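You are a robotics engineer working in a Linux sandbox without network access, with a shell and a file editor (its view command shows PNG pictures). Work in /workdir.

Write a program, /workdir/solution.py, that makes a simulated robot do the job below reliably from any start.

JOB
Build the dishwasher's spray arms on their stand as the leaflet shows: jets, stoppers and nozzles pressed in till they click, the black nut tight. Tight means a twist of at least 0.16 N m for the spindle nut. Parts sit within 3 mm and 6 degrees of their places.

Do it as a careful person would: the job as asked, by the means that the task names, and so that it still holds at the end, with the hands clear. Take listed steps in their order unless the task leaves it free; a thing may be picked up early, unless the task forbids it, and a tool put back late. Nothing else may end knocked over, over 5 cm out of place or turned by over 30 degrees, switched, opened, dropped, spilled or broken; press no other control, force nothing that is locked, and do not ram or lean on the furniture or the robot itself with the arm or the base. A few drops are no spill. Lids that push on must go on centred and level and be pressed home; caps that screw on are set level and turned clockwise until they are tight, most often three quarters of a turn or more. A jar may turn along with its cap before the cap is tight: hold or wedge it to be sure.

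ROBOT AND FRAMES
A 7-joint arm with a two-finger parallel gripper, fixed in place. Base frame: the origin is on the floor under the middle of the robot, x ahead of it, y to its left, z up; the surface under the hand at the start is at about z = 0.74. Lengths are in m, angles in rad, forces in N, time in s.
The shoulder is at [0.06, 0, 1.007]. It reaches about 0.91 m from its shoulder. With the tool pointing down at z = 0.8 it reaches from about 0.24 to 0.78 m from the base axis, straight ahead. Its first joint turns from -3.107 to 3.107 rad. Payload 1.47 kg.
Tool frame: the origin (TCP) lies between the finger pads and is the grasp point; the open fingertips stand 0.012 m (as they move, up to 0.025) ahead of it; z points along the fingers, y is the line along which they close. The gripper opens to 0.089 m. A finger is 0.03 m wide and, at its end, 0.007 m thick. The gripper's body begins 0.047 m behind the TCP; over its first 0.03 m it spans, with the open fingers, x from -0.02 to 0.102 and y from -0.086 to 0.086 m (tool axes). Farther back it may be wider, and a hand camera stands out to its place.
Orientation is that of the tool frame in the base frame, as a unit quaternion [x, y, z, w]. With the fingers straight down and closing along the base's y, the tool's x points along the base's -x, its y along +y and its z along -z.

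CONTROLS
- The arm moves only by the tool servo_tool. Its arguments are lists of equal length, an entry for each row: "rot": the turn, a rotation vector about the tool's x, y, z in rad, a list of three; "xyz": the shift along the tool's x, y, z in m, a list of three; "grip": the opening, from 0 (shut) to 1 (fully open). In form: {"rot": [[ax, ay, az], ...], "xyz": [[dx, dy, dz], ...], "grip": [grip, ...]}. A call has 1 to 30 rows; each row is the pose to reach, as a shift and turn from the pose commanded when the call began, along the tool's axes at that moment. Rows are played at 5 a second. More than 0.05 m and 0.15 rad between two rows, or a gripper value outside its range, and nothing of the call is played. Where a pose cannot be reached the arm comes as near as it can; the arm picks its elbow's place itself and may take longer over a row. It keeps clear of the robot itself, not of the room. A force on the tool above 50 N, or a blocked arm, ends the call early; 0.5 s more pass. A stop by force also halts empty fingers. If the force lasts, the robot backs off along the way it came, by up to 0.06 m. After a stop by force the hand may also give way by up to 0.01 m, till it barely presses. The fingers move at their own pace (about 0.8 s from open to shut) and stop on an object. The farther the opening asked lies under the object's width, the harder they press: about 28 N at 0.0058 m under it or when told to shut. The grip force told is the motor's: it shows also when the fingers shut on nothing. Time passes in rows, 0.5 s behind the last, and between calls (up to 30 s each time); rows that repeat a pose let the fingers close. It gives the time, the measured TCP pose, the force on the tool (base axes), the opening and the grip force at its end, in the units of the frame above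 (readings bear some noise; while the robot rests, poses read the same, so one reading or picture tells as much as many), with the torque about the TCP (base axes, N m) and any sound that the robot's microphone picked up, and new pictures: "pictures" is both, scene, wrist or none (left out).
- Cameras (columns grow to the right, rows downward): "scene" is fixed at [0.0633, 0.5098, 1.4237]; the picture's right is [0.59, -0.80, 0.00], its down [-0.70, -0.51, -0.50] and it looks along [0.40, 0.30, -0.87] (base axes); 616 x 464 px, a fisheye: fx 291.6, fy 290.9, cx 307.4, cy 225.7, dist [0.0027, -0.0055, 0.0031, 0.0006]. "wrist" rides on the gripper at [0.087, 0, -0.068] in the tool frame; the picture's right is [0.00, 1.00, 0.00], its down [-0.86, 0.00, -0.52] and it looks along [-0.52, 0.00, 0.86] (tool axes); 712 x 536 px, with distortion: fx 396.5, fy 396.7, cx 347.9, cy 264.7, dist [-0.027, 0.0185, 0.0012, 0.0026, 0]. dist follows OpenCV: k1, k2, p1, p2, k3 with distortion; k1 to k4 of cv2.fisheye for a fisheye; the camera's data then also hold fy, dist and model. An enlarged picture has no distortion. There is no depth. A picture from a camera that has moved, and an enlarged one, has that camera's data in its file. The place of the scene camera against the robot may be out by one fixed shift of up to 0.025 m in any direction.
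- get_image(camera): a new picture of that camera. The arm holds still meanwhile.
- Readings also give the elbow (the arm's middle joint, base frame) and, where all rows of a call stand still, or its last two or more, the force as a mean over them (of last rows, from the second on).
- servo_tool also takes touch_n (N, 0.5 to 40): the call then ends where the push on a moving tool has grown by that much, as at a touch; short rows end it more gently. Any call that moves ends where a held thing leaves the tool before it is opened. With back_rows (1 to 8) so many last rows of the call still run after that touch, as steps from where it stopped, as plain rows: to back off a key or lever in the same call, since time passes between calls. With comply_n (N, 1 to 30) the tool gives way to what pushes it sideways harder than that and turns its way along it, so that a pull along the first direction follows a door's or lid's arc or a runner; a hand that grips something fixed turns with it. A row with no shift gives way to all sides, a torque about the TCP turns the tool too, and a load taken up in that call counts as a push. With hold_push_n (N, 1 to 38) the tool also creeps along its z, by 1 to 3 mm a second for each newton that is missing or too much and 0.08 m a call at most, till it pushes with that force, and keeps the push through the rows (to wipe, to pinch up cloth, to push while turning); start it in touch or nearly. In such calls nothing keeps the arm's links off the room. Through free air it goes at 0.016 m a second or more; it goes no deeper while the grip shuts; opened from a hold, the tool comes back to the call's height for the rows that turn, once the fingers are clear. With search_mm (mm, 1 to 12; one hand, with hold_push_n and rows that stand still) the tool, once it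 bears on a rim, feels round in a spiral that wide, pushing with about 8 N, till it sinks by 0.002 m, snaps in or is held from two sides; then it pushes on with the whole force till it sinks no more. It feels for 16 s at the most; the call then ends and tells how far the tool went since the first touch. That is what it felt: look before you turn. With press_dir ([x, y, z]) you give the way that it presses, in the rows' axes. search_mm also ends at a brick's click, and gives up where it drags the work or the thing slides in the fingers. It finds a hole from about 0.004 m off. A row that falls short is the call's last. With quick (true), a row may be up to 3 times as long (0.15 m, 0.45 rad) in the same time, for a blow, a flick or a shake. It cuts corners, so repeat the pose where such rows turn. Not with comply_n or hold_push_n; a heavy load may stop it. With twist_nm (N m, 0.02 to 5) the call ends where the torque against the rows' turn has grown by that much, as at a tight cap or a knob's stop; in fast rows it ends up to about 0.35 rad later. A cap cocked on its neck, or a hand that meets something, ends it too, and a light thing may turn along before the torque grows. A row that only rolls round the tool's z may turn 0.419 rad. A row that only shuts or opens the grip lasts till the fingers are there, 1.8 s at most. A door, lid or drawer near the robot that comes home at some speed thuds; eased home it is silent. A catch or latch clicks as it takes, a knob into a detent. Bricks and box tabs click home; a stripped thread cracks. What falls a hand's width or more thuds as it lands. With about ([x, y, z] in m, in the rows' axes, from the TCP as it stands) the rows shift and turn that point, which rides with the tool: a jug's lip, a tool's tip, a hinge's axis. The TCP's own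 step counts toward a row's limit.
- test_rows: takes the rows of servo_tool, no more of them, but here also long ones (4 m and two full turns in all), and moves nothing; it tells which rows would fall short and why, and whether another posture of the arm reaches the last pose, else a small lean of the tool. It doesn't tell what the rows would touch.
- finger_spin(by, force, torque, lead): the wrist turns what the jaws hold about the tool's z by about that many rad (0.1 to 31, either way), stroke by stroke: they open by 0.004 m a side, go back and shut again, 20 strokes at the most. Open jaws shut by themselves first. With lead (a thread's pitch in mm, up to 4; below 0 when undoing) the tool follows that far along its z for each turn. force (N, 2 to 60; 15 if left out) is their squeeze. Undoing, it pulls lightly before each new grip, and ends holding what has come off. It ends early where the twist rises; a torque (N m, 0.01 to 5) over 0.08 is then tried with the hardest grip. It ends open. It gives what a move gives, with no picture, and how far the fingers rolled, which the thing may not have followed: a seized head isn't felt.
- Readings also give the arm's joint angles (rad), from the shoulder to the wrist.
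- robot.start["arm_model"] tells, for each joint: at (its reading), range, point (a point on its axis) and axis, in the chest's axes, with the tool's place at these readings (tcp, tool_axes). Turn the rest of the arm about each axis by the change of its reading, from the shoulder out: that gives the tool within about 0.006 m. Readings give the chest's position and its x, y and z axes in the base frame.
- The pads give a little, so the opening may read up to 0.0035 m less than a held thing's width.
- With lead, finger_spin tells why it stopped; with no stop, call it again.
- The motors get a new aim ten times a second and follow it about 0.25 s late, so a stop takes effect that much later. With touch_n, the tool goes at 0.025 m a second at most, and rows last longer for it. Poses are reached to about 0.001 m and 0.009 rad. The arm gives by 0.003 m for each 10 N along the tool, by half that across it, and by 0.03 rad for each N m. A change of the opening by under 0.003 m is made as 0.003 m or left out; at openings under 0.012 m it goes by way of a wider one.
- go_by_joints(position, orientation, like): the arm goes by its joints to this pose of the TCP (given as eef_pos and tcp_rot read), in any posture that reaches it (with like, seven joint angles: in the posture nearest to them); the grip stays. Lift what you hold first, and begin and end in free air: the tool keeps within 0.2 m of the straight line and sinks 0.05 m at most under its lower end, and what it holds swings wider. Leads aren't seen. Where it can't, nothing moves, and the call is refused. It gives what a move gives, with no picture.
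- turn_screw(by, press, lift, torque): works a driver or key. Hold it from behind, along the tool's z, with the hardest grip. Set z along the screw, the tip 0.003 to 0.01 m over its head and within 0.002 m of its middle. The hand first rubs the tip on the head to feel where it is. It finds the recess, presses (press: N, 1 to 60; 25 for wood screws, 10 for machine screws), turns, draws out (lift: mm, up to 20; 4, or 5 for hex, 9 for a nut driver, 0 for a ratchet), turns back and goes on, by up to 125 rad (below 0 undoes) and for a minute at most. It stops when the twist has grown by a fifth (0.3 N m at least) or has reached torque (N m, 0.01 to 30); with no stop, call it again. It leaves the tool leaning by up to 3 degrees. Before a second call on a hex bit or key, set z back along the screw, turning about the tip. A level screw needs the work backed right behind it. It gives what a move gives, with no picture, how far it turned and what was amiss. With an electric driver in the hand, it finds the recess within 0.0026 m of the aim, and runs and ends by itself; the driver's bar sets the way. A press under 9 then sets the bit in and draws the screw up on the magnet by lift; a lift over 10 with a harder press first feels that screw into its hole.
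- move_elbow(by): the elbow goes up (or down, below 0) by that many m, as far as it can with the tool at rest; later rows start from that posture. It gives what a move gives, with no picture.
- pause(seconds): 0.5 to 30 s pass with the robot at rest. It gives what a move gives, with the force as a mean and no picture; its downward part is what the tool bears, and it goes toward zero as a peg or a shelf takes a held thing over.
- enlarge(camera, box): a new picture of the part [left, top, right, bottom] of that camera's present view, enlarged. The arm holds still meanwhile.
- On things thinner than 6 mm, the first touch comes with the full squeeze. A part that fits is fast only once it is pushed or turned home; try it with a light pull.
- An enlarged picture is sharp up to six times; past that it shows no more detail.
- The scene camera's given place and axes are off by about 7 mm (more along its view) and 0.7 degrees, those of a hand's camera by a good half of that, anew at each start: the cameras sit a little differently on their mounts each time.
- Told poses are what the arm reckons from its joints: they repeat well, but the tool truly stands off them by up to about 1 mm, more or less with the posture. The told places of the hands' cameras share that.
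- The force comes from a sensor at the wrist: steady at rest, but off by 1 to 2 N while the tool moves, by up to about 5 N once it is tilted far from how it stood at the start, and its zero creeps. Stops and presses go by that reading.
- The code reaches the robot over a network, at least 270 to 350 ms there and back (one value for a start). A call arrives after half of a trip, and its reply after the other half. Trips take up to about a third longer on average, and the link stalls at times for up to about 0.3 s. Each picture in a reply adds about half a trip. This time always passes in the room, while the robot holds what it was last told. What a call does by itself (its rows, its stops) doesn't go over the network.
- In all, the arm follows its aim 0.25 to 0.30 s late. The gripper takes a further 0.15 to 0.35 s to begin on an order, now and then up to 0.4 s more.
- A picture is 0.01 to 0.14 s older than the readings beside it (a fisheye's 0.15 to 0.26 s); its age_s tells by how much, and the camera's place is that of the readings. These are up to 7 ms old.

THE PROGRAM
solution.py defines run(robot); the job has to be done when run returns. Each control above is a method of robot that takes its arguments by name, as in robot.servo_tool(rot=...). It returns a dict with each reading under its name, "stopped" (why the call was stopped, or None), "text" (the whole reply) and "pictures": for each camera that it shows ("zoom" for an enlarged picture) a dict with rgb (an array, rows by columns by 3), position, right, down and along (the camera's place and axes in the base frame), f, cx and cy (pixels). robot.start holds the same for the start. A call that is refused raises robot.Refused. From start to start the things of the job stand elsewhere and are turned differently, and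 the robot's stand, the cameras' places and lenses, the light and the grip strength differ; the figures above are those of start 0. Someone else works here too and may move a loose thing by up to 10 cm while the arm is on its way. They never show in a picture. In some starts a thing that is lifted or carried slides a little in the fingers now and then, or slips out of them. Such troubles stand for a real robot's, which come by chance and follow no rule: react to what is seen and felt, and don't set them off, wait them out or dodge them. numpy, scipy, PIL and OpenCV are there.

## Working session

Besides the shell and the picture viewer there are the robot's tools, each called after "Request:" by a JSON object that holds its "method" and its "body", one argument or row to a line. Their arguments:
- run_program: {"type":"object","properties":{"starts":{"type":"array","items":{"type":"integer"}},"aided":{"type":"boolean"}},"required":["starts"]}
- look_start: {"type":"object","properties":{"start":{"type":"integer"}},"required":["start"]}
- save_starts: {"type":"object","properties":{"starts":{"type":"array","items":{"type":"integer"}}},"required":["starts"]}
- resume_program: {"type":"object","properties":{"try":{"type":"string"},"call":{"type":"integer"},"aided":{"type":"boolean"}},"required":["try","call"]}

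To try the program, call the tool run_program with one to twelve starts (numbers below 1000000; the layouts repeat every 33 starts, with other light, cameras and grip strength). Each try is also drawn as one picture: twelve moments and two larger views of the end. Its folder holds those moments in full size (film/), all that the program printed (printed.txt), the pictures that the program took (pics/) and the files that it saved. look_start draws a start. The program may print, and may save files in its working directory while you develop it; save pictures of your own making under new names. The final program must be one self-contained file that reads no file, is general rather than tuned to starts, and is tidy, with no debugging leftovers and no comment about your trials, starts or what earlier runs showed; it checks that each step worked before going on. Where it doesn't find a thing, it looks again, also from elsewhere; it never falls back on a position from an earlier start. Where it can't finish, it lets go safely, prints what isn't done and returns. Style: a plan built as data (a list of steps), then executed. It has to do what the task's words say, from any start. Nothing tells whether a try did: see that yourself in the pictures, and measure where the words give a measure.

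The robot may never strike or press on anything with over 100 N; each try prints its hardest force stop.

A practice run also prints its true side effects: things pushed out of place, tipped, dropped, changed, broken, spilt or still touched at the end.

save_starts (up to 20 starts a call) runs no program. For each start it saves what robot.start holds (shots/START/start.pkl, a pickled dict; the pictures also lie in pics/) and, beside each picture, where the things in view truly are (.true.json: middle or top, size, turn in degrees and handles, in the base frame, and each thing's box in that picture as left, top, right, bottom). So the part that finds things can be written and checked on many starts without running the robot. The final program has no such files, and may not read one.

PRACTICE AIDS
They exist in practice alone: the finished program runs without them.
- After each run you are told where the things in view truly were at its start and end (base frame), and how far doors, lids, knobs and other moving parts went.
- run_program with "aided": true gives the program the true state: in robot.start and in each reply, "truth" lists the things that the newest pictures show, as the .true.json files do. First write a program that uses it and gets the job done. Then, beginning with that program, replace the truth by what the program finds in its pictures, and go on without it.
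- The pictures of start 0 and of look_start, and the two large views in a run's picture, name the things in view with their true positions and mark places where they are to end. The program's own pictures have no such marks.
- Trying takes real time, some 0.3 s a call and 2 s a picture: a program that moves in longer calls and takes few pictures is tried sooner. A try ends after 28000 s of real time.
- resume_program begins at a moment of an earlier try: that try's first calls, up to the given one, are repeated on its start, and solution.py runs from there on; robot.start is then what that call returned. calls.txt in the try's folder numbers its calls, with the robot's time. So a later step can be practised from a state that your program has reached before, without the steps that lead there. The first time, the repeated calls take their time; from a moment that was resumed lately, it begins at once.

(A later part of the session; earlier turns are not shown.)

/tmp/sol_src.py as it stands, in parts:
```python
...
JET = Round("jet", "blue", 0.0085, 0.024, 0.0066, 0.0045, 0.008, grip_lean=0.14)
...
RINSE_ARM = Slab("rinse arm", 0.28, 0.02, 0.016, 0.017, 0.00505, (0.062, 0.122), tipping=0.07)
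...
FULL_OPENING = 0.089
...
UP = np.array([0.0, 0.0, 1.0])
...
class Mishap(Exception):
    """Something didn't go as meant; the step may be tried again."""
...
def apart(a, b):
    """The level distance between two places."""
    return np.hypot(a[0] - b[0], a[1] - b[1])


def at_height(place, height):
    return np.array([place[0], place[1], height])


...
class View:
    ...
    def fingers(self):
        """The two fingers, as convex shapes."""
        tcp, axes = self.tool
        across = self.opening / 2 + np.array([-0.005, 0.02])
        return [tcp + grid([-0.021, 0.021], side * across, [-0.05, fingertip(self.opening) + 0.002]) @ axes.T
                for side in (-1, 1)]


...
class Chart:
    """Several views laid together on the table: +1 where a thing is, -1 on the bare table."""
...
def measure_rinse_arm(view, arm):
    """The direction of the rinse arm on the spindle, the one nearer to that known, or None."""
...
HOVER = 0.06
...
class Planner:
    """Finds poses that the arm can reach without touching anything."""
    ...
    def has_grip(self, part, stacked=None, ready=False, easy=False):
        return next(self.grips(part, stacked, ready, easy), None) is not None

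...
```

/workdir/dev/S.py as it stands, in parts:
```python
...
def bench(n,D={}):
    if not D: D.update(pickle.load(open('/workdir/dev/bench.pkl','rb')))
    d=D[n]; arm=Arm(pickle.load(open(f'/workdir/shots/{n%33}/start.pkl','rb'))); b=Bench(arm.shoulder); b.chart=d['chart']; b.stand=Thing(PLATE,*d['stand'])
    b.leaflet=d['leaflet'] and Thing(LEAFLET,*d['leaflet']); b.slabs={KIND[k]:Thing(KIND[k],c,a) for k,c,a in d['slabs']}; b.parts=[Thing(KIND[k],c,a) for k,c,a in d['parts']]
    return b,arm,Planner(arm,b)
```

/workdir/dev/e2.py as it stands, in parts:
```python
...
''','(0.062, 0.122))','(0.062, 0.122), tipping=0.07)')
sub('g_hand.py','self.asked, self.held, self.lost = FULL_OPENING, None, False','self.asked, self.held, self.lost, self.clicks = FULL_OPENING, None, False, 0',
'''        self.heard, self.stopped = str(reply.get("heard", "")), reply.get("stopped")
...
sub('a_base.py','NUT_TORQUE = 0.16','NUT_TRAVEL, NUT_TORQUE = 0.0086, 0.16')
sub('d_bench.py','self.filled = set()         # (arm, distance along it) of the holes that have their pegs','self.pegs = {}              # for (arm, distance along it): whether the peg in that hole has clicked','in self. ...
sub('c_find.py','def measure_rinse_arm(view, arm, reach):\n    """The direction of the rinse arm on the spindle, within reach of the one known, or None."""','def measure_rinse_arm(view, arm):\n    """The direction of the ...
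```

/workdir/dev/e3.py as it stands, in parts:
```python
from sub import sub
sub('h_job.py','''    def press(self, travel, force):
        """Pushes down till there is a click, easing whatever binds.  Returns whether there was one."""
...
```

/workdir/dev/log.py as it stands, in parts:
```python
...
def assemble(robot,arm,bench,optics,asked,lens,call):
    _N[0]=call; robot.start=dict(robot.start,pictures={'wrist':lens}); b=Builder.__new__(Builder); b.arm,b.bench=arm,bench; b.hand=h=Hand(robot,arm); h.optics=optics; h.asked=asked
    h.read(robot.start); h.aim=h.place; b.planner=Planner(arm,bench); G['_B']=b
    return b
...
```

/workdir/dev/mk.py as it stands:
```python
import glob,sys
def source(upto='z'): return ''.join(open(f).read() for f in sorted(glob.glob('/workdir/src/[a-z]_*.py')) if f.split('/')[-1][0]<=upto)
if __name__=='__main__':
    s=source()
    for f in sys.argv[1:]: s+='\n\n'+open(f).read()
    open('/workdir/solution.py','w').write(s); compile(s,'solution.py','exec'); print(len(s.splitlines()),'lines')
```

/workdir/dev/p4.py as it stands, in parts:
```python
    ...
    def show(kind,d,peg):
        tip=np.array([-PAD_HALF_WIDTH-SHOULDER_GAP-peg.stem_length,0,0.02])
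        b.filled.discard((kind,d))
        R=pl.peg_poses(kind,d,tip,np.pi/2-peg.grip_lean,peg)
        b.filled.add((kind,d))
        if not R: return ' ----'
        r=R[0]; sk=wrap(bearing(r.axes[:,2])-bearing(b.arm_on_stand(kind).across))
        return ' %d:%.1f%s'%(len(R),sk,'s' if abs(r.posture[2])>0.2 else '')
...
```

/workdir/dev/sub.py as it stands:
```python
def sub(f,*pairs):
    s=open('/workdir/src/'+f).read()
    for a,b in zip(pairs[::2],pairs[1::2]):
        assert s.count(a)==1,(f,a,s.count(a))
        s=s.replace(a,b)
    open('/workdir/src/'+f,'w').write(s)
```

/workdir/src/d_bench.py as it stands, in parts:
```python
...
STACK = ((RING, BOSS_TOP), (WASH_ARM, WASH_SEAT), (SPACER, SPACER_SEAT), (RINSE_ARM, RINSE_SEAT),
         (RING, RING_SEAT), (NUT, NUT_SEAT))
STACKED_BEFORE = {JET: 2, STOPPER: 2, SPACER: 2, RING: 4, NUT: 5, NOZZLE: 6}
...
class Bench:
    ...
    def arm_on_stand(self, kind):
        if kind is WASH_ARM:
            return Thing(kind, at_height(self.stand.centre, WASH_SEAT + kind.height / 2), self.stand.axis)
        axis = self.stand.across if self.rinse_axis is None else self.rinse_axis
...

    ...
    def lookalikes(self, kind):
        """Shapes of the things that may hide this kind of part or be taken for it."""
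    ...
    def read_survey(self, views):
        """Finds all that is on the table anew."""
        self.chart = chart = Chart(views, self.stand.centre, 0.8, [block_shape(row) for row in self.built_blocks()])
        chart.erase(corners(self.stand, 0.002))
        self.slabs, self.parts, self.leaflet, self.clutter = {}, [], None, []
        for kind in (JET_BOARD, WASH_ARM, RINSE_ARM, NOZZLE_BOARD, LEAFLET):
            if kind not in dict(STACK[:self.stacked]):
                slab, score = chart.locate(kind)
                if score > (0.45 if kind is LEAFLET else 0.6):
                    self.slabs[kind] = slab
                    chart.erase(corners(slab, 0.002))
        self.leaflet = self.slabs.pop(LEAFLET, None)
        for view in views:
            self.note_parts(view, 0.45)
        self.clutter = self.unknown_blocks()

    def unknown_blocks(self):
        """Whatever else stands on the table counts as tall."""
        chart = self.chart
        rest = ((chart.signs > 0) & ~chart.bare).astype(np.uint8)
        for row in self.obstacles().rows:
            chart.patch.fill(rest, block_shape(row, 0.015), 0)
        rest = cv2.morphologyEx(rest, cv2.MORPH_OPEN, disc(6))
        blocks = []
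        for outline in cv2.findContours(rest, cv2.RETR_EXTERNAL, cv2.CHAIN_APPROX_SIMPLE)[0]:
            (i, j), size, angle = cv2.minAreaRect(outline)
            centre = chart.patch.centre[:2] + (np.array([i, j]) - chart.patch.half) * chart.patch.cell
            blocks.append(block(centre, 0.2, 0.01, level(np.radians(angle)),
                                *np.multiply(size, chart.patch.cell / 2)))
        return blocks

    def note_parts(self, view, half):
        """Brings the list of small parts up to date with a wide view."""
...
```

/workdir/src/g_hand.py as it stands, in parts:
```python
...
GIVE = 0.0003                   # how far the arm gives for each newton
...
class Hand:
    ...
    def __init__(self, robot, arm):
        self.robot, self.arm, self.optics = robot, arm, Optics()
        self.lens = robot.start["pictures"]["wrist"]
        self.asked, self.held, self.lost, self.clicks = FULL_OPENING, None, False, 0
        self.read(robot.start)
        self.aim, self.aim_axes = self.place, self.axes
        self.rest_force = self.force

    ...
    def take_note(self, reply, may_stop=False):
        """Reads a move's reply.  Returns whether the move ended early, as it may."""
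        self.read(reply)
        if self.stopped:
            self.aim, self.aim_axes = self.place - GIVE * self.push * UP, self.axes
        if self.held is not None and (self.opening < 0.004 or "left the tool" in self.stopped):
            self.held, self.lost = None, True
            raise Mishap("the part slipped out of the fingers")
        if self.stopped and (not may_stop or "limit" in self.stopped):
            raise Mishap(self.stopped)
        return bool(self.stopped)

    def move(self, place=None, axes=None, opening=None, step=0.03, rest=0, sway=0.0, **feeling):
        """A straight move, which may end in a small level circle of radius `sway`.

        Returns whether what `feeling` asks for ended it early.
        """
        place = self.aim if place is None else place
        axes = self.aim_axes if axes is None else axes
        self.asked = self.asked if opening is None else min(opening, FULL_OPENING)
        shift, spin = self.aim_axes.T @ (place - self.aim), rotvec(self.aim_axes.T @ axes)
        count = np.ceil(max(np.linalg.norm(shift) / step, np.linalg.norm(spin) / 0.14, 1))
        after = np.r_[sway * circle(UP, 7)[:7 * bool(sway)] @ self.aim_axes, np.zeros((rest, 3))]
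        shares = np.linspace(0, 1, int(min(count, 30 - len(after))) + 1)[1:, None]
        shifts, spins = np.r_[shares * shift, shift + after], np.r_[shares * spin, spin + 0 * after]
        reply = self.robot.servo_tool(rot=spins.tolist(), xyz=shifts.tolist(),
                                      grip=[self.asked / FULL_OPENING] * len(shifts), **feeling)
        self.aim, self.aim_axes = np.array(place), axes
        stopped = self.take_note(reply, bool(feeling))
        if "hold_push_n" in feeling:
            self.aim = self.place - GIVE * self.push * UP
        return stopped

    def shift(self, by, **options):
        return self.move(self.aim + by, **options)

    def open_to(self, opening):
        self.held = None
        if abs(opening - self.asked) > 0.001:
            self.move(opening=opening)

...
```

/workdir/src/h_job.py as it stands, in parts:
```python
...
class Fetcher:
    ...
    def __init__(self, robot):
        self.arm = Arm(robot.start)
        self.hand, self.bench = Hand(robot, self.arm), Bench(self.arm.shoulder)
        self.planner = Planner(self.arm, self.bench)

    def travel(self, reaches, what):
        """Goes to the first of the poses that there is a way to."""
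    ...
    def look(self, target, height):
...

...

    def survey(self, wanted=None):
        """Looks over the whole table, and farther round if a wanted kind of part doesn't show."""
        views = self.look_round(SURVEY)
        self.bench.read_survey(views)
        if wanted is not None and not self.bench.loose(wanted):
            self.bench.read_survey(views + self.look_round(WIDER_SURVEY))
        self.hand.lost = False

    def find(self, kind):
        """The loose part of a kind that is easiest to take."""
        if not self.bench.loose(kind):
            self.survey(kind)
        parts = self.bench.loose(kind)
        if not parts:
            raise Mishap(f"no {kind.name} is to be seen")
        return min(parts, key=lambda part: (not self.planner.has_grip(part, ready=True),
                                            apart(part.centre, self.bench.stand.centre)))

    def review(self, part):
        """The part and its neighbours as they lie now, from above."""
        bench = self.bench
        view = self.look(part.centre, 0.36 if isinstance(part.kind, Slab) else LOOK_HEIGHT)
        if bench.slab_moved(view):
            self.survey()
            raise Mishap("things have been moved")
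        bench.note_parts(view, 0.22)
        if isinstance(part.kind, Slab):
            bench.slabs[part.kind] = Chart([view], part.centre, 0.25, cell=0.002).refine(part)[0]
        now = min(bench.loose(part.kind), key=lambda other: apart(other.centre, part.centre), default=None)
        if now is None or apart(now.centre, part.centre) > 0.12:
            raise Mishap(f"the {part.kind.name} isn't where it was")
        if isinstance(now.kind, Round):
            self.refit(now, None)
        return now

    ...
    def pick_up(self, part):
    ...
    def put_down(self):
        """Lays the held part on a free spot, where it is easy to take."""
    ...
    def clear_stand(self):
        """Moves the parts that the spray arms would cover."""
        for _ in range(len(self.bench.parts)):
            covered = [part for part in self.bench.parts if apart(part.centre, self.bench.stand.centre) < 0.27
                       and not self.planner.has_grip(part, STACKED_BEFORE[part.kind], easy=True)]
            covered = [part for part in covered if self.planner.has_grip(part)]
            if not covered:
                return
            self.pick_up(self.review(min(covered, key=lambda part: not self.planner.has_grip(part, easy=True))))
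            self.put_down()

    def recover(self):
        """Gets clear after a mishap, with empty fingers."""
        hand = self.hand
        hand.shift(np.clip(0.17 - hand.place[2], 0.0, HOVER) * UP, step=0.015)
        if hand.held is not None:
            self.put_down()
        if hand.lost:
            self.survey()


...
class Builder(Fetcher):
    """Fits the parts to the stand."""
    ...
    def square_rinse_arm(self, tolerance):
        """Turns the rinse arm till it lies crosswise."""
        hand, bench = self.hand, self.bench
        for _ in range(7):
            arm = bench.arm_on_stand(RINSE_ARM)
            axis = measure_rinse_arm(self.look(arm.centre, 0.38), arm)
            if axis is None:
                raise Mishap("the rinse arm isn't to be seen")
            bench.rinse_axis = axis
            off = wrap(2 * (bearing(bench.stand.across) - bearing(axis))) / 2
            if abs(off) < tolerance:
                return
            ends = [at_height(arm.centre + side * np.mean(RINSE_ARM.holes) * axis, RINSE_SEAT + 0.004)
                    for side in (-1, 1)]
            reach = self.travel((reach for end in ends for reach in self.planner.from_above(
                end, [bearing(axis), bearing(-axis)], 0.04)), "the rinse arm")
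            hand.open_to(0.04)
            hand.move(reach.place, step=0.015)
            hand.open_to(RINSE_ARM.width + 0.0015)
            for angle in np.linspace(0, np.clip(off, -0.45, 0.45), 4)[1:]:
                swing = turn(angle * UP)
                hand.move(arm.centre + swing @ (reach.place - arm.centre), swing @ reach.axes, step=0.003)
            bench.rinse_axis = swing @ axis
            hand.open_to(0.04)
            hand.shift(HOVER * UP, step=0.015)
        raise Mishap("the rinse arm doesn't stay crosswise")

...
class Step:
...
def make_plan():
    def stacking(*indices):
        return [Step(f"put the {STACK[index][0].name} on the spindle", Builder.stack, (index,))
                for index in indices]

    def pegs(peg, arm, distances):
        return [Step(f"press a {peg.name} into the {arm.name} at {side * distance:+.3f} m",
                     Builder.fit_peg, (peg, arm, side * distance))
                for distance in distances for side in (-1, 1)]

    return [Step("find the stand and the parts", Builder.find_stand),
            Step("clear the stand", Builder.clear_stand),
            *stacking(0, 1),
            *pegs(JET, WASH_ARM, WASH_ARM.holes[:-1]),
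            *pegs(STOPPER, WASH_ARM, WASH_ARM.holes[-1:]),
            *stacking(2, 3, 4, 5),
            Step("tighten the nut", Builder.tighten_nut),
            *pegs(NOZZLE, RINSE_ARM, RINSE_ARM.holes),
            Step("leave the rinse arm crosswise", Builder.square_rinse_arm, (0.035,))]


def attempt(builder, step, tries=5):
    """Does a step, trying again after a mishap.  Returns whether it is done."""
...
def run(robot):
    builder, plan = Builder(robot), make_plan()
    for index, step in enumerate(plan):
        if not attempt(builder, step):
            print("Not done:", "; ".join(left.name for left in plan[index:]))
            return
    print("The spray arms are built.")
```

View /tmp/m.png

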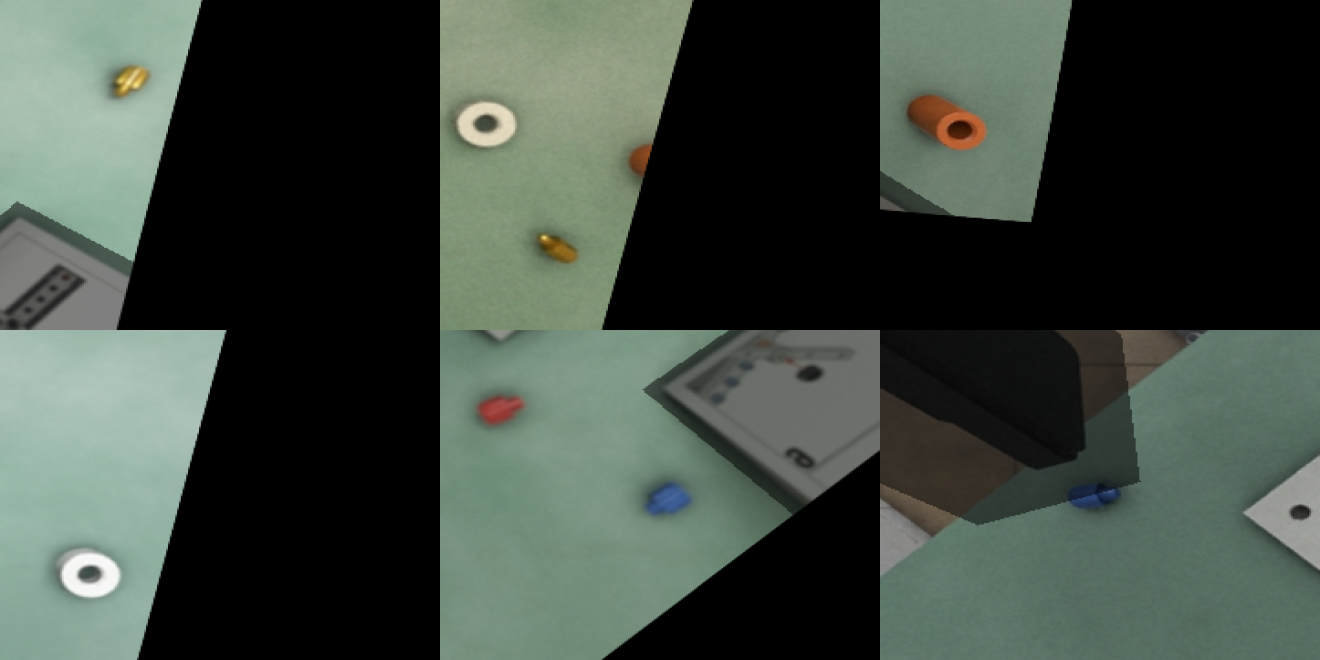

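```bash
cd /workdir/dev; export OMP_NUM_THREADS=1; cat > e1.py <<'E'
from sub import sub
sub('d_bench.py','self.clutter = self.unknown_blocks()','self.clutter = self.unknown_blocks(views)',
'''    def unknown_blocks(self):
        """Whatever else stands on the table counts as tall."""
        chart = self.chart
''','''    def unknown_blocks(self, views):
        """Whatever else stands on the table counts as tall."""
        chart = Chart(views, self.stand.centre, 0.8, self.lookalikes(JET))
''')
sub('g_hand.py','self.asked, self.held, self.lost, self.clicks = FULL_OPENING, None, False, 0','self.asked, self.held, self.clicks = FULL_OPENING, None, 0',
'self.held, self.lost = None, True','self.held = None',
'''        stopped = self.take_note(reply, bool(feeling))
        if "hold_push_n" in feeling:
            self.aim = self.place - GIVE * self.push * UP
        return stopped
''','''        return self.take_note(reply, bool(feeling))
''')
sub('h_job.py','''        self.planner = Planner(self.arm, self.bench)
''','''        self.planner = Planner(self.arm, self.bench)
        self.tried = []             # the places where a part has been gone for
''','''    def survey(self, wanted=None):
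        """Looks over the whole table, and farther round if a wanted kind of part doesn't show."""
''','''    def see_rinse_arm(self):
        """Measures which way the rinse arm points; it turns freely on the spindle."""
        arm = self.bench.arm_on_stand(RINSE_ARM)
        axis = measure_rinse_arm(self.look(arm.centre, 0.38), arm)
        if axis is None:
            raise Mishap("the rinse arm isn't to be seen")
        self.bench.rinse_axis = axis
        return replace(arm, axis=axis)

    def survey(self, wanted=None):
        """Looks over the whole table, and farther round if a wanted kind of part doesn't show."""
        if RINSE_ARM in dict(STACK[:self.bench.stacked]):
            self.see_rinse_arm()
''','''        self.hand.lost = False
''','','''        return min(parts, key=lambda part: (not self.planner.has_grip(part, ready=True),
                                            apart(part.centre, self.bench.stand.centre)))
''','''        return self.choose(parts, lambda part: not self.planner.has_grip(part, ready=True))

    def choose(self, parts, is_hard):
        """Of the parts least often gone for, an easy one near the stand."""
        part = min(parts, key=lambda part: (sum(apart(part.centre, place) < 0.012 for place in self.tried),
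                                            is_hard(part), apart(part.centre, self.bench.stand.centre)))
        self.tried.append(part.centre)
        return part
''','''            self.survey()
            raise Mishap("things have been moved")''','''            raise Mishap("things have been moved")''',
'''        for _ in range(len(self.bench.parts)):
            covered = [part for part in self.bench.parts if apart(part.centre, self.bench.stand.centre) < 0.27
                       and not self.planner.has_grip(part, STACKED_BEFORE[part.kind], easy=True)]
            covered = [part for part in covered if self.planner.has_grip(part)]
            if not covered:
                return
            self.pick_up(self.review(min(covered, key=lambda part: not self.planner.has_grip(part, easy=True))))
            self.put_down()
''','''        bench, planner = self.bench, self.planner
        bench.note_parts(self.look(bench.stand.centre, 0.3), 0.27)
        for _ in range(len(bench.parts)):
            covered = [part for part in bench.parts if apart(part.centre, bench.stand.centre) < 0.27
                       and not planner.has_grip(part, STACKED_BEFORE[part.kind], easy=True) and planner.has_grip(part)]
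            if not covered:
                return
            self.pick_up(self.review(self.choose(covered, lambda part: not planner.has_grip(part, easy=True))))
            self.put_down()
''','''        """Gets clear after a mishap, with empty fingers."""
''','''        """Gets clear after a mishap, empties the fingers and looks at all anew."""
''','''        if hand.lost:
            self.survey()
''','''        if self.bench.chart is not None:
            self.survey()

    def let_go(self):
        """Sets a part that is still held down on whatever is under it."""
        hand = self.hand
        if hand.held is not None:
            hand.move(at_height(hand.aim, 0.02), touch_n=2.5)
            hand.open_to(hand.opening + 0.01)
            hand.shift(HOVER * UP, step=0.015)
''','''            arm = bench.arm_on_stand(RINSE_ARM)
            axis = measure_rinse_arm(self.look(arm.centre, 0.38), arm)
            if axis is None:
                raise Mishap("the rinse arm isn't to be seen")
            bench.rinse_axis = axis
''','''            arm = self.see_rinse_arm()
            axis = arm.axis
''','''    return [Step("find the stand and the parts", Builder.find_stand),
            Step("clear the stand", Builder.clear_stand),
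            *stacking(0, 1),
''','''    clearing = Step("clear the stand", Builder.clear_stand)
    return [Step("find the stand and the parts", Builder.find_stand),
            clearing, *stacking(0),
            clearing, *stacking(1),
''','''            *stacking(2, 3, 4, 5),
''','''            *stacking(2),
            clearing, *stacking(3, 4, 5),
''','''            print("Not done:", "; ".join(left.name for left in plan[index:]))
''','''            print("Not done:", "; ".join(left.name for left in plan[index:]))
            attempt(builder, Step("let go", Builder.let_go), tries=1)
''')
E
python3 e1.py; sed -i 's/b.planner=Planner(arm,bench); G/b.planner=Planner(arm,bench); b.tried=[]; G/' log.py; python3 mk.py log.py
```

```text
2178 lines
```

Request:
{"method": "run_program", "body": {
  "starts": [2,10,13,25,0,7,18,29]
}}

```text
start 2: the program ran to its end; ended at 1420 s after 749 calls; force stops 0; side effects: none; picture: runs/036_start2/film.png
truly, at the start (base frame, m): bearing ring middle [0.657, 0.22, 0.744], turned -59.0 degrees; wash arm middle [0.394, 0.445, 0.749], turned -46.0 degrees; spacer middle [0.401, 0.224, 0.753], turned -81.0 degrees; rinse arm middle [0.227, 0.303, 0.748], turned -44.0 degrees; bearing ring middle [0.716, 0.319, 0.744], turned -98.0 degrees; wash jet middle [0.349, 0.449, 0.748], turned -151.0 degrees; flush stopper middle [0.243, 0.406, 0.756], turned 146.0 degrees; rinse nozzle middle [0.381, 0.305, 0.755], turned -130.0 degrees; rinse nozzle middle [0.581, 0.201, 0.747], turned -31.0 degrees; rinse nozzle middle [0.329, 0.165, 0.747], turned -67.0 degrees; spindle nut middle [0.571, 0.012, 0.75], turned 62.0 degrees; nozzle board middle [0.484, 0.131, 0.747], turned -45.0 degrees
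truly, at the end (base frame, m): wash arm middle [0.311, 0.382, 0.788], turned 135.0 degrees; spacer middle [0.311, 0.382, 0.81], turned -58.0 degrees; rinse arm middle [0.311, 0.382, 0.831], turned -134.0 degrees; bearing ring middle [0.311, 0.381, 0.843], turned 13.0 degrees; wash jet middle [0.219, 0.474, 0.801], turned -158.0 degrees; wash jet middle [0.374, 0.318, 0.801], turned -53.0 degrees; wash jet middle [0.275, 0.417, 0.801], turned 85.0 degrees; wash jet middle [0.247, 0.446, 0.801], turned -85.0 degrees; wash jet middle [0.402, 0.29, 0.801], turned -61.0 degrees; wash jet middle [0.346, 0.346, 0.801], turned -169.0 degrees; flush stopper middle [0.431, 0.261, 0.801], turned -89.0 degrees; flush stopper middle [0.191, 0.502, 0.801], turned -111.0 degrees; rinse nozzle middle [0.354, 0.426, 0.842], turned -68.0 degrees; rinse nozzle middle [0.225, 0.294, 0.842], turned -44.0 degrees; rinse nozzle middle [0.396, 0.469, 0.842], turned -35.0 degrees; rinse nozzle middle [0.267, 0.337, 0.842], turned -45.0 degrees
The spray arms are built.

start 10: the program ran to its end; ended at 1808 s after 955 calls; force stops 0; side effects: none; picture: runs/036_start10/film.png
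truly, at the start (base frame, m): bearing ring middle [0.703, -0.153, 0.744], turned -133.0 degrees; wash arm middle [0.554, 0.313, 0.749], turned -46.0 degrees; spacer middle [0.766, 0.007, 0.753], turned -151.0 degrees; rinse arm middle [0.415, 0.126, 0.748], turned -50.0 degrees; bearing ring middle [0.835, 0.008, 0.744], turned -45.0 degrees; wash jet middle [0.302, 0.446, 0.758], turned 62.0 degrees; wash jet middle [0.5, 0.194, 0.756], turned 172.0 degrees; wash jet middle [0.44, 0.519, 0.748], turned -109.0 degrees; wash jet middle [0.418, 0.567, 0.748], turned -121.0 degrees; wash jet middle [0.258, 0.589, 0.748], turned 66.0 degrees; wash jet middle [0.412, 0.305, 0.756], turned -57.0 degrees; flush stopper middle [0.138, 0.352, 0.748], turned -23.0 degrees; flush stopper middle [0.386, 0.204, 0.749], turned 23.0 degrees; rinse nozzle middle [0.769, 0.095, 0.747], turned 58.0 degrees; rinse nozzle middle [0.842, 0.124, 0.747], turned 160.0 degrees; rinse nozzle middle [0.846, 0.233, 0.747], turned 85.0 degrees
truly, at the end (base frame, m): wash arm middle [0.453, 0.241, 0.788], turned 135.0 degrees; spacer middle [0.453, 0.24, 0.81], turned -120.0 degrees; rinse arm middle [0.453, 0.241, 0.831], turned -135.0 degrees; bearing ring middle [0.453, 0.241, 0.844], turned -15.0 degrees; wash jet middle [0.516, 0.177, 0.801], turned -101.0 degrees; wash jet middle [0.488, 0.205, 0.801], turned -79.0 degrees; wash jet middle [0.361, 0.333, 0.801], turned -176.0 degrees; wash jet middle [0.389, 0.305, 0.801], turned 168.0 degrees; wash jet middle [0.544, 0.148, 0.801], turned -110.0 degrees; wash jet middle [0.418, 0.276, 0.801], turned -132.0 degrees; flush stopper middle [0.333, 0.361, 0.801], turned 179.0 degrees; flush stopper middle [0.573, 0.12, 0.801], turned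 -17.0 degrees; rinse nozzle middle [0.496, 0.285, 0.843], turned 100.0 degrees; rinse nozzle middle [0.367, 0.154, 0.841], turned 149.0 degrees; rinse nozzle middle [0.855, 0.27, 0.747], turned 73.0 degrees; rinse nozzle middle [0.409, 0.197, 0.842], turned 134.0 degrees
press a stopper into the wash arm at +0.170 m: the fingers met something beside the stopper
press a stopper into the wash arm at +0.170 m: the fingers met something beside the stopper
press a nozzle into the rinse arm at -0.122 m: stopped in row 1: the held thing left the tool; the commanded pose is now the measured one
press a nozzle into the rinse arm at -0.122 m: the fingers find no room at the nozzle
press a nozzle into the rinse arm at +0.122 m: the fingers missed the nozzle
press a nozzle into the rinse arm at +0.122 m: the nozzle isn't where it was
press a nozzle into the rinse arm at +0.122 m: the nozzle isn't where it was
press a nozzle into the rinse arm at +0.122 m: the nozzle isn't where it was
press a nozzle into the rinse arm at +0.122 m: the nozzle isn't where it was
Not done: press a nozzle into the rinse arm at +0.122 m; leave the rinse arm crosswise

start 13: the program ran to its end; ended at 1385 s after 718 calls; force stops 0; side effects: none; picture: runs/036_start13/film.png
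truly, at the start (base frame, m): bearing ring middle [0.615, 0.159, 0.744], turned -63.0 degrees; wash arm middle [0.463, 0.393, 0.749], turned -44.0 degrees; spacer middle [0.535, -0.071, 0.753], turned 15.0 degrees; rinse arm middle [0.311, 0.242, 0.748], turned 126.0 degrees; bearing ring middle [0.508, 0.144, 0.744], turned 16.0 degrees; wash jet middle [0.442, 0.675, 0.748], turned -141.0 degrees; wash jet middle [0.139, 0.371, 0.748], turned -2.0 degrees; wash jet middle [0.36, 0.413, 0.748], turned 111.0 degrees; flush stopper middle [0.338, 0.589, 0.748], turned 158.0 degrees; rinse nozzle middle [0.729, 0.2, 0.747], turned 57.0 degrees; rinse nozzle middle [0.419, 0.273, 0.755], turned 50.0 degrees; rinse nozzle middle [0.682, 0.035, 0.747], turned 132.0 degrees; rinse nozzle middle [0.436, 0.126, 0.747], turned 83.0 degrees; spindle nut middle [0.676, 0.182, 0.75], turned 45.0 degrees; jet board middle [0.177, 0.53, 0.747], turned -45.0 degrees
truly, at the end (base frame, m): wash arm middle [0.381, 0.311, 0.788], turned 135.0 degrees; spacer middle [0.382, 0.311, 0.81], turned 68.0 degrees; rinse arm middle [0.382, 0.311, 0.831], turned 46.0 degrees; wash jet middle [0.417, 0.276, 0.801], turned -90.0 degrees; wash jet middle [0.445, 0.247, 0.801], turned -109.0 degrees; wash jet middle [0.473, 0.219, 0.801], turned -79.0 degrees; wash jet middle [0.346, 0.346, 0.801], turned 180.0 degrees; wash jet middle [0.318, 0.375, 0.801], turned 179.0 degrees; wash jet middle [0.29, 0.403, 0.801], turned 161.0 degrees; flush stopper middle [0.502, 0.191, 0.801], turned -94.0 degrees; flush stopper middle [0.261, 0.431, 0.801], turned -164.0 degrees; rinse nozzle middle [0.466, 0.4, 0.842], turned 117.0 degrees; rinse nozzle middle [0.424, 0.356, 0.842], turned -11.0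 degrees; rinse nozzle middle [0.298, 0.223, 0.842], turned -44.0 degrees; rinse nozzle middle [0.339, 0.266, 0.843], turned 137.0 degrees; spindle nut middle [0.382, 0.311, 0.859], turned 79.0 degrees
The spray arms are built.

start 25: the program ran to its end; ended at 1764 s after 979 calls; force stops 0; side effects: none; picture: runs/036_start25/film.png
truly, at the start (base frame, m): bearing ring middle [0.73, 0.122, 0.744], turned -75.0 degrees; wash arm middle [0.601, 0.371, 0.749], turned -90.0 degrees; spacer middle [0.405, -0.092, 0.753], turned -60.0 degrees; rinse arm middle [0.367, 0.389, 0.748], turned -92.0 degrees; bearing ring middle [0.334, 0.194, 0.744], turned -161.0 degrees; wash jet middle [0.545, 0.468, 0.748], turned 171.0 degrees; wash jet middle [0.577, 0.587, 0.748], turned 102.0 degrees; wash jet middle [0.335, 0.622, 0.748], turned -169.0 degrees; wash jet middle [0.357, 0.665, 0.748], turned 54.0 degrees; wash jet middle [0.498, 0.737, 0.748], turned 151.0 degrees; wash jet middle [0.436, 0.404, 0.752], turned 150.0 degrees; flush stopper middle [0.3, 0.375, 0.748], turned 131.0 degrees; flush stopper middle [0.658, 0.397, 0.748], turned -122.0 degrees; rinse nozzle middle [0.415, 0.191, 0.747], turned 10.0 degrees; rinse nozzle middle [0.514, 0.32, 0.755], turned 51.0 degrees; rinse nozzle middle [0.546, 0.407, 0.747], turned -89.0 degrees
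truly, at the end (base frame, m): wash arm middle [0.49, 0.35, 0.788], turned -90.0 degrees; spacer middle [0.49, 0.35, 0.81], turned -6.0 degrees; rinse arm middle [0.49, 0.35, 0.831], turned 179.0 degrees; wash jet middle [0.489, 0.26, 0.801], turned 146.0 degrees; wash jet middle [0.49, 0.48, 0.801], turned 145.0 degrees; wash jet middle [0.49, 0.4, 0.801], turned 179.0 degrees; wash jet middle [0.49, 0.3, 0.801], turned 169.0 degrees; wash jet middle [0.489, 0.22, 0.801], turned 170.0 degrees; wash jet middle [0.49, 0.44, 0.801], turned 168.0 degrees; flush stopper middle [0.49, 0.52, 0.801], turned -178.0 degrees; rinse nozzle middle [0.428, 0.35, 0.843], turned -92.0 degrees; rinse nozzle middle [0.552, 0.349, 0.842], turned -101.0 degrees; rinse nozzle middle [0.368, 0.351, 0.842], turned -76.0 degrees; rinse nozzle middle [0.612, 0.349, 0.842], turned -96.0 degrees; spindle nut middle [0.49, 0.35, 0.859], turned -77.0 degrees; nozzle board middle [0.435, 0.05, 0.747], turned -90.0 degrees
put the bearing ring on the spindle: the bearing ring doesn't go down the spindle
put the bearing ring on the spindle: the bearing ring doesn't go down the spindle
put the bearing ring on the spindle: the bearing ring doesn't go down the spindle
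put the bearing ring on the spindle: the bearing ring doesn't go down the spindle
The spray arms are built.

start 0: the program ran to its end; ended at 1424 s after 745 calls; force stops 0; side effects: none; picture: runs/036_start0/film.png
truly, at the start (base frame, m): bearing ring middle [0.57, 0.134, 0.744], turned 30.0 degrees; wash arm middle [0.553, 0.374, 0.749], turned 138.0 degrees; spacer middle [0.778, 0.053, 0.753], turned -165.0 degrees; rinse arm middle [0.358, 0.278, 0.748], turned -39.0 degrees; bearing ring middle [0.676, -0.085, 0.744], turned -159.0 degrees; wash jet middle [0.363, 0.656, 0.749], turned 111.0 degrees; wash jet middle [0.424, 0.636, 0.748], turned 148.0 degrees; wash jet middle [0.481, 0.358, 0.748], turned 26.0 degrees; wash jet middle [0.121, 0.415, 0.748], turned 146.0 degrees; wash jet middle [0.4, 0.37, 0.756], turned -100.0 degrees; wash jet middle [0.419, 0.544, 0.748], turned 75.0 degrees; flush stopper middle [0.208, 0.682, 0.748], turned -154.0 degrees; flush stopper middle [0.383, 0.452, 0.748], turned -178.0 degrees; rinse nozzle middle [0.721, -0.045, 0.747], turned 98.0 degrees; rinse nozzle middle [0.424, 0.099, 0.747], turned -21.0 degrees; rinse nozzle middle [0.73, 0.212, 0.747], turned -33.0 degrees
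truly, at the end (base frame, m): wash arm middle [0.452, 0.311, 0.788], turned -45.0 degrees; spacer middle [0.453, 0.311, 0.81], turned -128.0 degrees; rinse arm middle [0.453, 0.312, 0.831], turned -135.0 degrees; bearing ring middle [0.453, 0.311, 0.843], turned -112.0 degrees; wash jet middle [0.544, 0.219, 0.801], turned -146.0 degrees; wash jet middle [0.36, 0.403, 0.801], turned -159.0 degrees; wash jet middle [0.516, 0.247, 0.801], turned -130.0 degrees; wash jet middle [0.389, 0.375, 0.801], turned 180.0 degrees; wash jet middle [0.488, 0.276, 0.801], turned 2.0 degrees; wash jet middle [0.417, 0.346, 0.801], turned 180.0 degrees; flush stopper middle [0.572, 0.191, 0.801], turned -144.0 degrees; flush stopper middle [0.332, 0.431, 0.801], turned -169.0 degrees; rinse nozzle middle [0.539, 0.398, 0.842], turned 136.0 degrees; rinse nozzle middle [0.409, 0.267, 0.842], turned -44.0 degrees; rinse nozzle middle [0.496, 0.356, 0.842], turned 128.0 degrees; rinse nozzle middle [0.367, 0.225, 0.843], turned -46.0 degrees
clear the stand: the jet isn't where it was
The spray arms are built.

start 7: the program ran to its end; ended at 1298 s after 682 calls; force stops 0; side effects: none; picture: runs/036_start7/film.png
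truly, at the start (base frame, m): bearing ring middle [0.477, 0.04, 0.744], turned 48.0 degrees; wash arm middle [0.455, 0.342, 0.749], turned 140.0 degrees; spacer middle [0.516, 0.1, 0.753], turned 38.0 degrees; rinse arm middle [0.331, 0.183, 0.748], turned -42.0 degrees; bearing ring middle [0.355, 0.248, 0.744], turned 81.0 degrees; rinse nozzle middle [0.428, 0.203, 0.747], turned -116.0 degrees; rinse nozzle middle [0.65, 0.165, 0.747], turned 141.0 degrees; rinse nozzle middle [0.689, -0.088, 0.747], turned 47.0 degrees; rinse nozzle middle [0.778, 0.156, 0.747], turned 174.0 degrees; spindle nut middle [0.582, 0.143, 0.75], turned -163.0 degrees; nozzle board middle [0.59, 0.025, 0.747], turned -45.0 degrees
truly, at the end (base frame, m): wash arm middle [0.417, 0.275, 0.788], turned -45.0 degrees; rinse arm middle [0.417, 0.276, 0.831], turned -134.0 degrees; wash jet middle [0.509, 0.184, 0.801], turned -126.0 degrees; wash jet middle [0.452, 0.24, 0.801], turned -101.0 degrees; wash jet middle [0.325, 0.367, 0.801], turned 171.0 degrees; wash jet middle [0.353, 0.339, 0.801], turned 173.0 degrees; wash jet middle [0.381, 0.311, 0.801], turned -97.0 degrees; wash jet middle [0.481, 0.212, 0.801], turned -119.0 degrees; flush stopper middle [0.538, 0.156, 0.801], turned -117.0 degrees; flush stopper middle [0.296, 0.395, 0.801], turned -175.0 degrees; rinse nozzle middle [0.374, 0.231, 0.842], turned -122.0 degrees; rinse nozzle middle [0.46, 0.32, 0.842], turned 135.0 degrees; rinse nozzle middle [0.502, 0.363, 0.842], turned 136.0 degrees; rinse nozzle middle [0.332, 0.188, 0.843], turned -44.0 degrees; spindle nut middle [0.417, 0.276, 0.859], turned -93.0 degrees; jet board middle [0.212, 0.495, 0.747], turned -45.0 degrees
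press a jet into the wash arm at +0.090 m: the jet isn't where it was
The spray arms are built.

start 18: the program ran to its end; ended at 1374 s after 702 calls; force stops 0; side effects: none; picture: runs/036_start18/film.png
truly, at the start (base frame, m): wash arm middle [0.486, 0.304, 0.749], turned 135.0 degrees; spacer middle [0.729, 0.161, 0.753], turned -104.0 degrees; rinse arm middle [0.337, 0.204, 0.748], turned 128.0 degrees; bearing ring middle [0.454, 0.028, 0.744], turned 130.0 degrees; wash jet middle [0.373, 0.616, 0.749], turned 144.0 degrees; wash jet middle [0.178, 0.333, 0.749], turned 107.0 degrees; wash jet middle [0.126, 0.344, 0.748], turned 46.0 degrees; wash jet middle [0.473, 0.511, 0.748], turned -140.0 degrees; wash jet middle [0.062, 0.411, 0.748], turned -2.0 degrees; wash jet middle [0.178, 0.407, 0.748], turned 36.0 degrees; flush stopper middle [0.242, 0.379, 0.748], turned -136.0 degrees; rinse nozzle middle [0.52, 0.427, 0.747], turned -159.0 degrees; rinse nozzle middle [0.542, 0.367, 0.747], turned 144.0 degrees; rinse nozzle middle [0.739, 0.108, 0.747], turned -147.0 degrees; rinse nozzle middle [0.69, 0.187, 0.747], turned 59.0 degrees; spindle nut middle [0.771, 0.263, 0.75], turned -154.0 degrees
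truly, at the end (base frame, m): bearing ring middle [0.382, 0.311, 0.843], turned -27.0 degrees; wash arm middle [0.382, 0.311, 0.788], turned -45.0 degrees; spacer middle [0.381, 0.311, 0.81], turned -75.0 degrees; rinse arm middle [0.382, 0.311, 0.831], turned 45.0 degrees; wash jet middle [0.445, 0.247, 0.801], turned -38.0 degrees; wash jet middle [0.346, 0.346, 0.801], turned -150.0 degrees; wash jet middle [0.318, 0.374, 0.801], turned -166.0 degrees; wash jet middle [0.474, 0.219, 0.801], turned -87.0 degrees; wash jet middle [0.289, 0.403, 0.801], turned -165.0 degrees; wash jet middle [0.417, 0.276, 0.801], turned -83.0 degrees; flush stopper middle [0.261, 0.431, 0.801], turned -160.0 degrees; flush stopper middle [0.502, 0.191, 0.801], turned 26.0 degrees; rinse nozzle middle [0.468, 0.397, 0.842], turned 148.0 degrees; rinse nozzle middle [0.338, 0.268, 0.843], turned 134.0 degrees; rinse nozzle middle [0.295, 0.225, 0.842], turned -38.0 degrees; rinse nozzle middle [0.426, 0.355, 0.842], turned 133.0 degrees
The spray arms are built.

start 29: the program ran to its end; ended at 991 s after 573 calls; force stops 0; side effects: none; picture: runs/036_start29/film.png
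truly, at the start (base frame, m): bearing ring middle [0.769, -0.097, 0.744], turned -165.0 degrees; wash arm middle [0.569, 0.286, 0.749], turned -44.0 degrees; spacer middle [0.543, 0.056, 0.753], turned 66.0 degrees; rinse arm middle [0.409, 0.117, 0.748], turned -45.0 degrees; bearing ring middle [0.761, 0.038, 0.744], turned -61.0 degrees; wash jet middle [0.258, 0.236, 0.749], turned -135.0 degrees; wash jet middle [0.348, 0.563, 0.748], turned 135.0 degrees; wash jet middle [0.539, 0.546, 0.748], turned 142.0 degrees; wash jet middle [0.294, 0.28, 0.748], turned -119.0 degrees; wash jet middle [0.468, 0.299, 0.748], turned 79.0 degrees; wash jet middle [0.393, 0.197, 0.748], turned -36.0 degrees; flush stopper middle [0.422, 0.277, 0.756], turned 103.0 degrees; flush stopper middle [0.45, 0.479, 0.748], turned -26.0 degrees; rinse nozzle middle [0.443, 0.159, 0.747], turned -108.0 degrees; rinse nozzle middle [0.536, -0.061, 0.747], turned -102.0 degrees; rinse nozzle middle [0.784, 0.127, 0.747], turned -74.0 degrees
truly, at the end (base frame, m): bearing ring middle [0.769, -0.097, 0.744], turned -165.0 degrees; wash arm middle [0.488, 0.205, 0.788], turned 135.0 degrees; spacer middle [0.543, 0.056, 0.753], turned 66.0 degrees; rinse arm middle [0.409, 0.117, 0.748], turned -45.0 degrees; wash jet middle [0.424, 0.268, 0.801], turned -164.0 degrees; wash jet middle [0.395, 0.297, 0.801], turned -158.0 degrees; wash jet middle [0.58, 0.114, 0.801], turned -154.0 degrees; wash jet middle [0.523, 0.17, 0.801], turned -110.0 degrees; wash jet middle [0.552, 0.142, 0.801], turned -104.0 degrees; wash jet middle [0.452, 0.24, 0.801], turned -94.0 degrees; flush stopper middle [0.367, 0.325, 0.801], turned 142.0 degrees; flush stopper middle [0.45, 0.479, 0.748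], turned -26.0 degrees; rinse nozzle middle [0.458, 0.117, 0.747], turned -114.0 degrees; rinse nozzle middle [0.807, -0.029, 0.747], turned -4.0 degrees; rinse nozzle middle [0.536, -0.061, 0.747], turned -102.0 degrees; rinse nozzle middle [0.784, 0.127, 0.747], turned -74.0 degrees
press a jet into the wash arm at +0.090 m: the part slipped out of the fingers
press a stopper into the wash arm at -0.170 m: the stopper doesn't click in
press a stopper into the wash arm at -0.170 m: the stopper doesn't click in
press a stopper into the wash arm at -0.170 m: the stopper doesn't click in
press a stopper into the wash arm at -0.170 m: the stopper doesn't click in
press a stopper into the wash arm at -0.170 m: the stopper doesn't click in
Not done: press a stopper into the wash arm at -0.170 m; press a stopper into the wash arm at +0.170 m; put the spacer on the spindle; clear the stand; put the rinse arm on the spindle; put the bearing ring on the spindle; put the spindle nut on the spindle; tighten the nut; press a nozzle into the rinse arm at -0.062 m; press a nozzle into the rinse arm at +0.062 m; press a nozzle into the rinse arm at -0.122 m; press a nozzle into the rinse arm at +0.122 m; leave the rinse arm crosswise
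```

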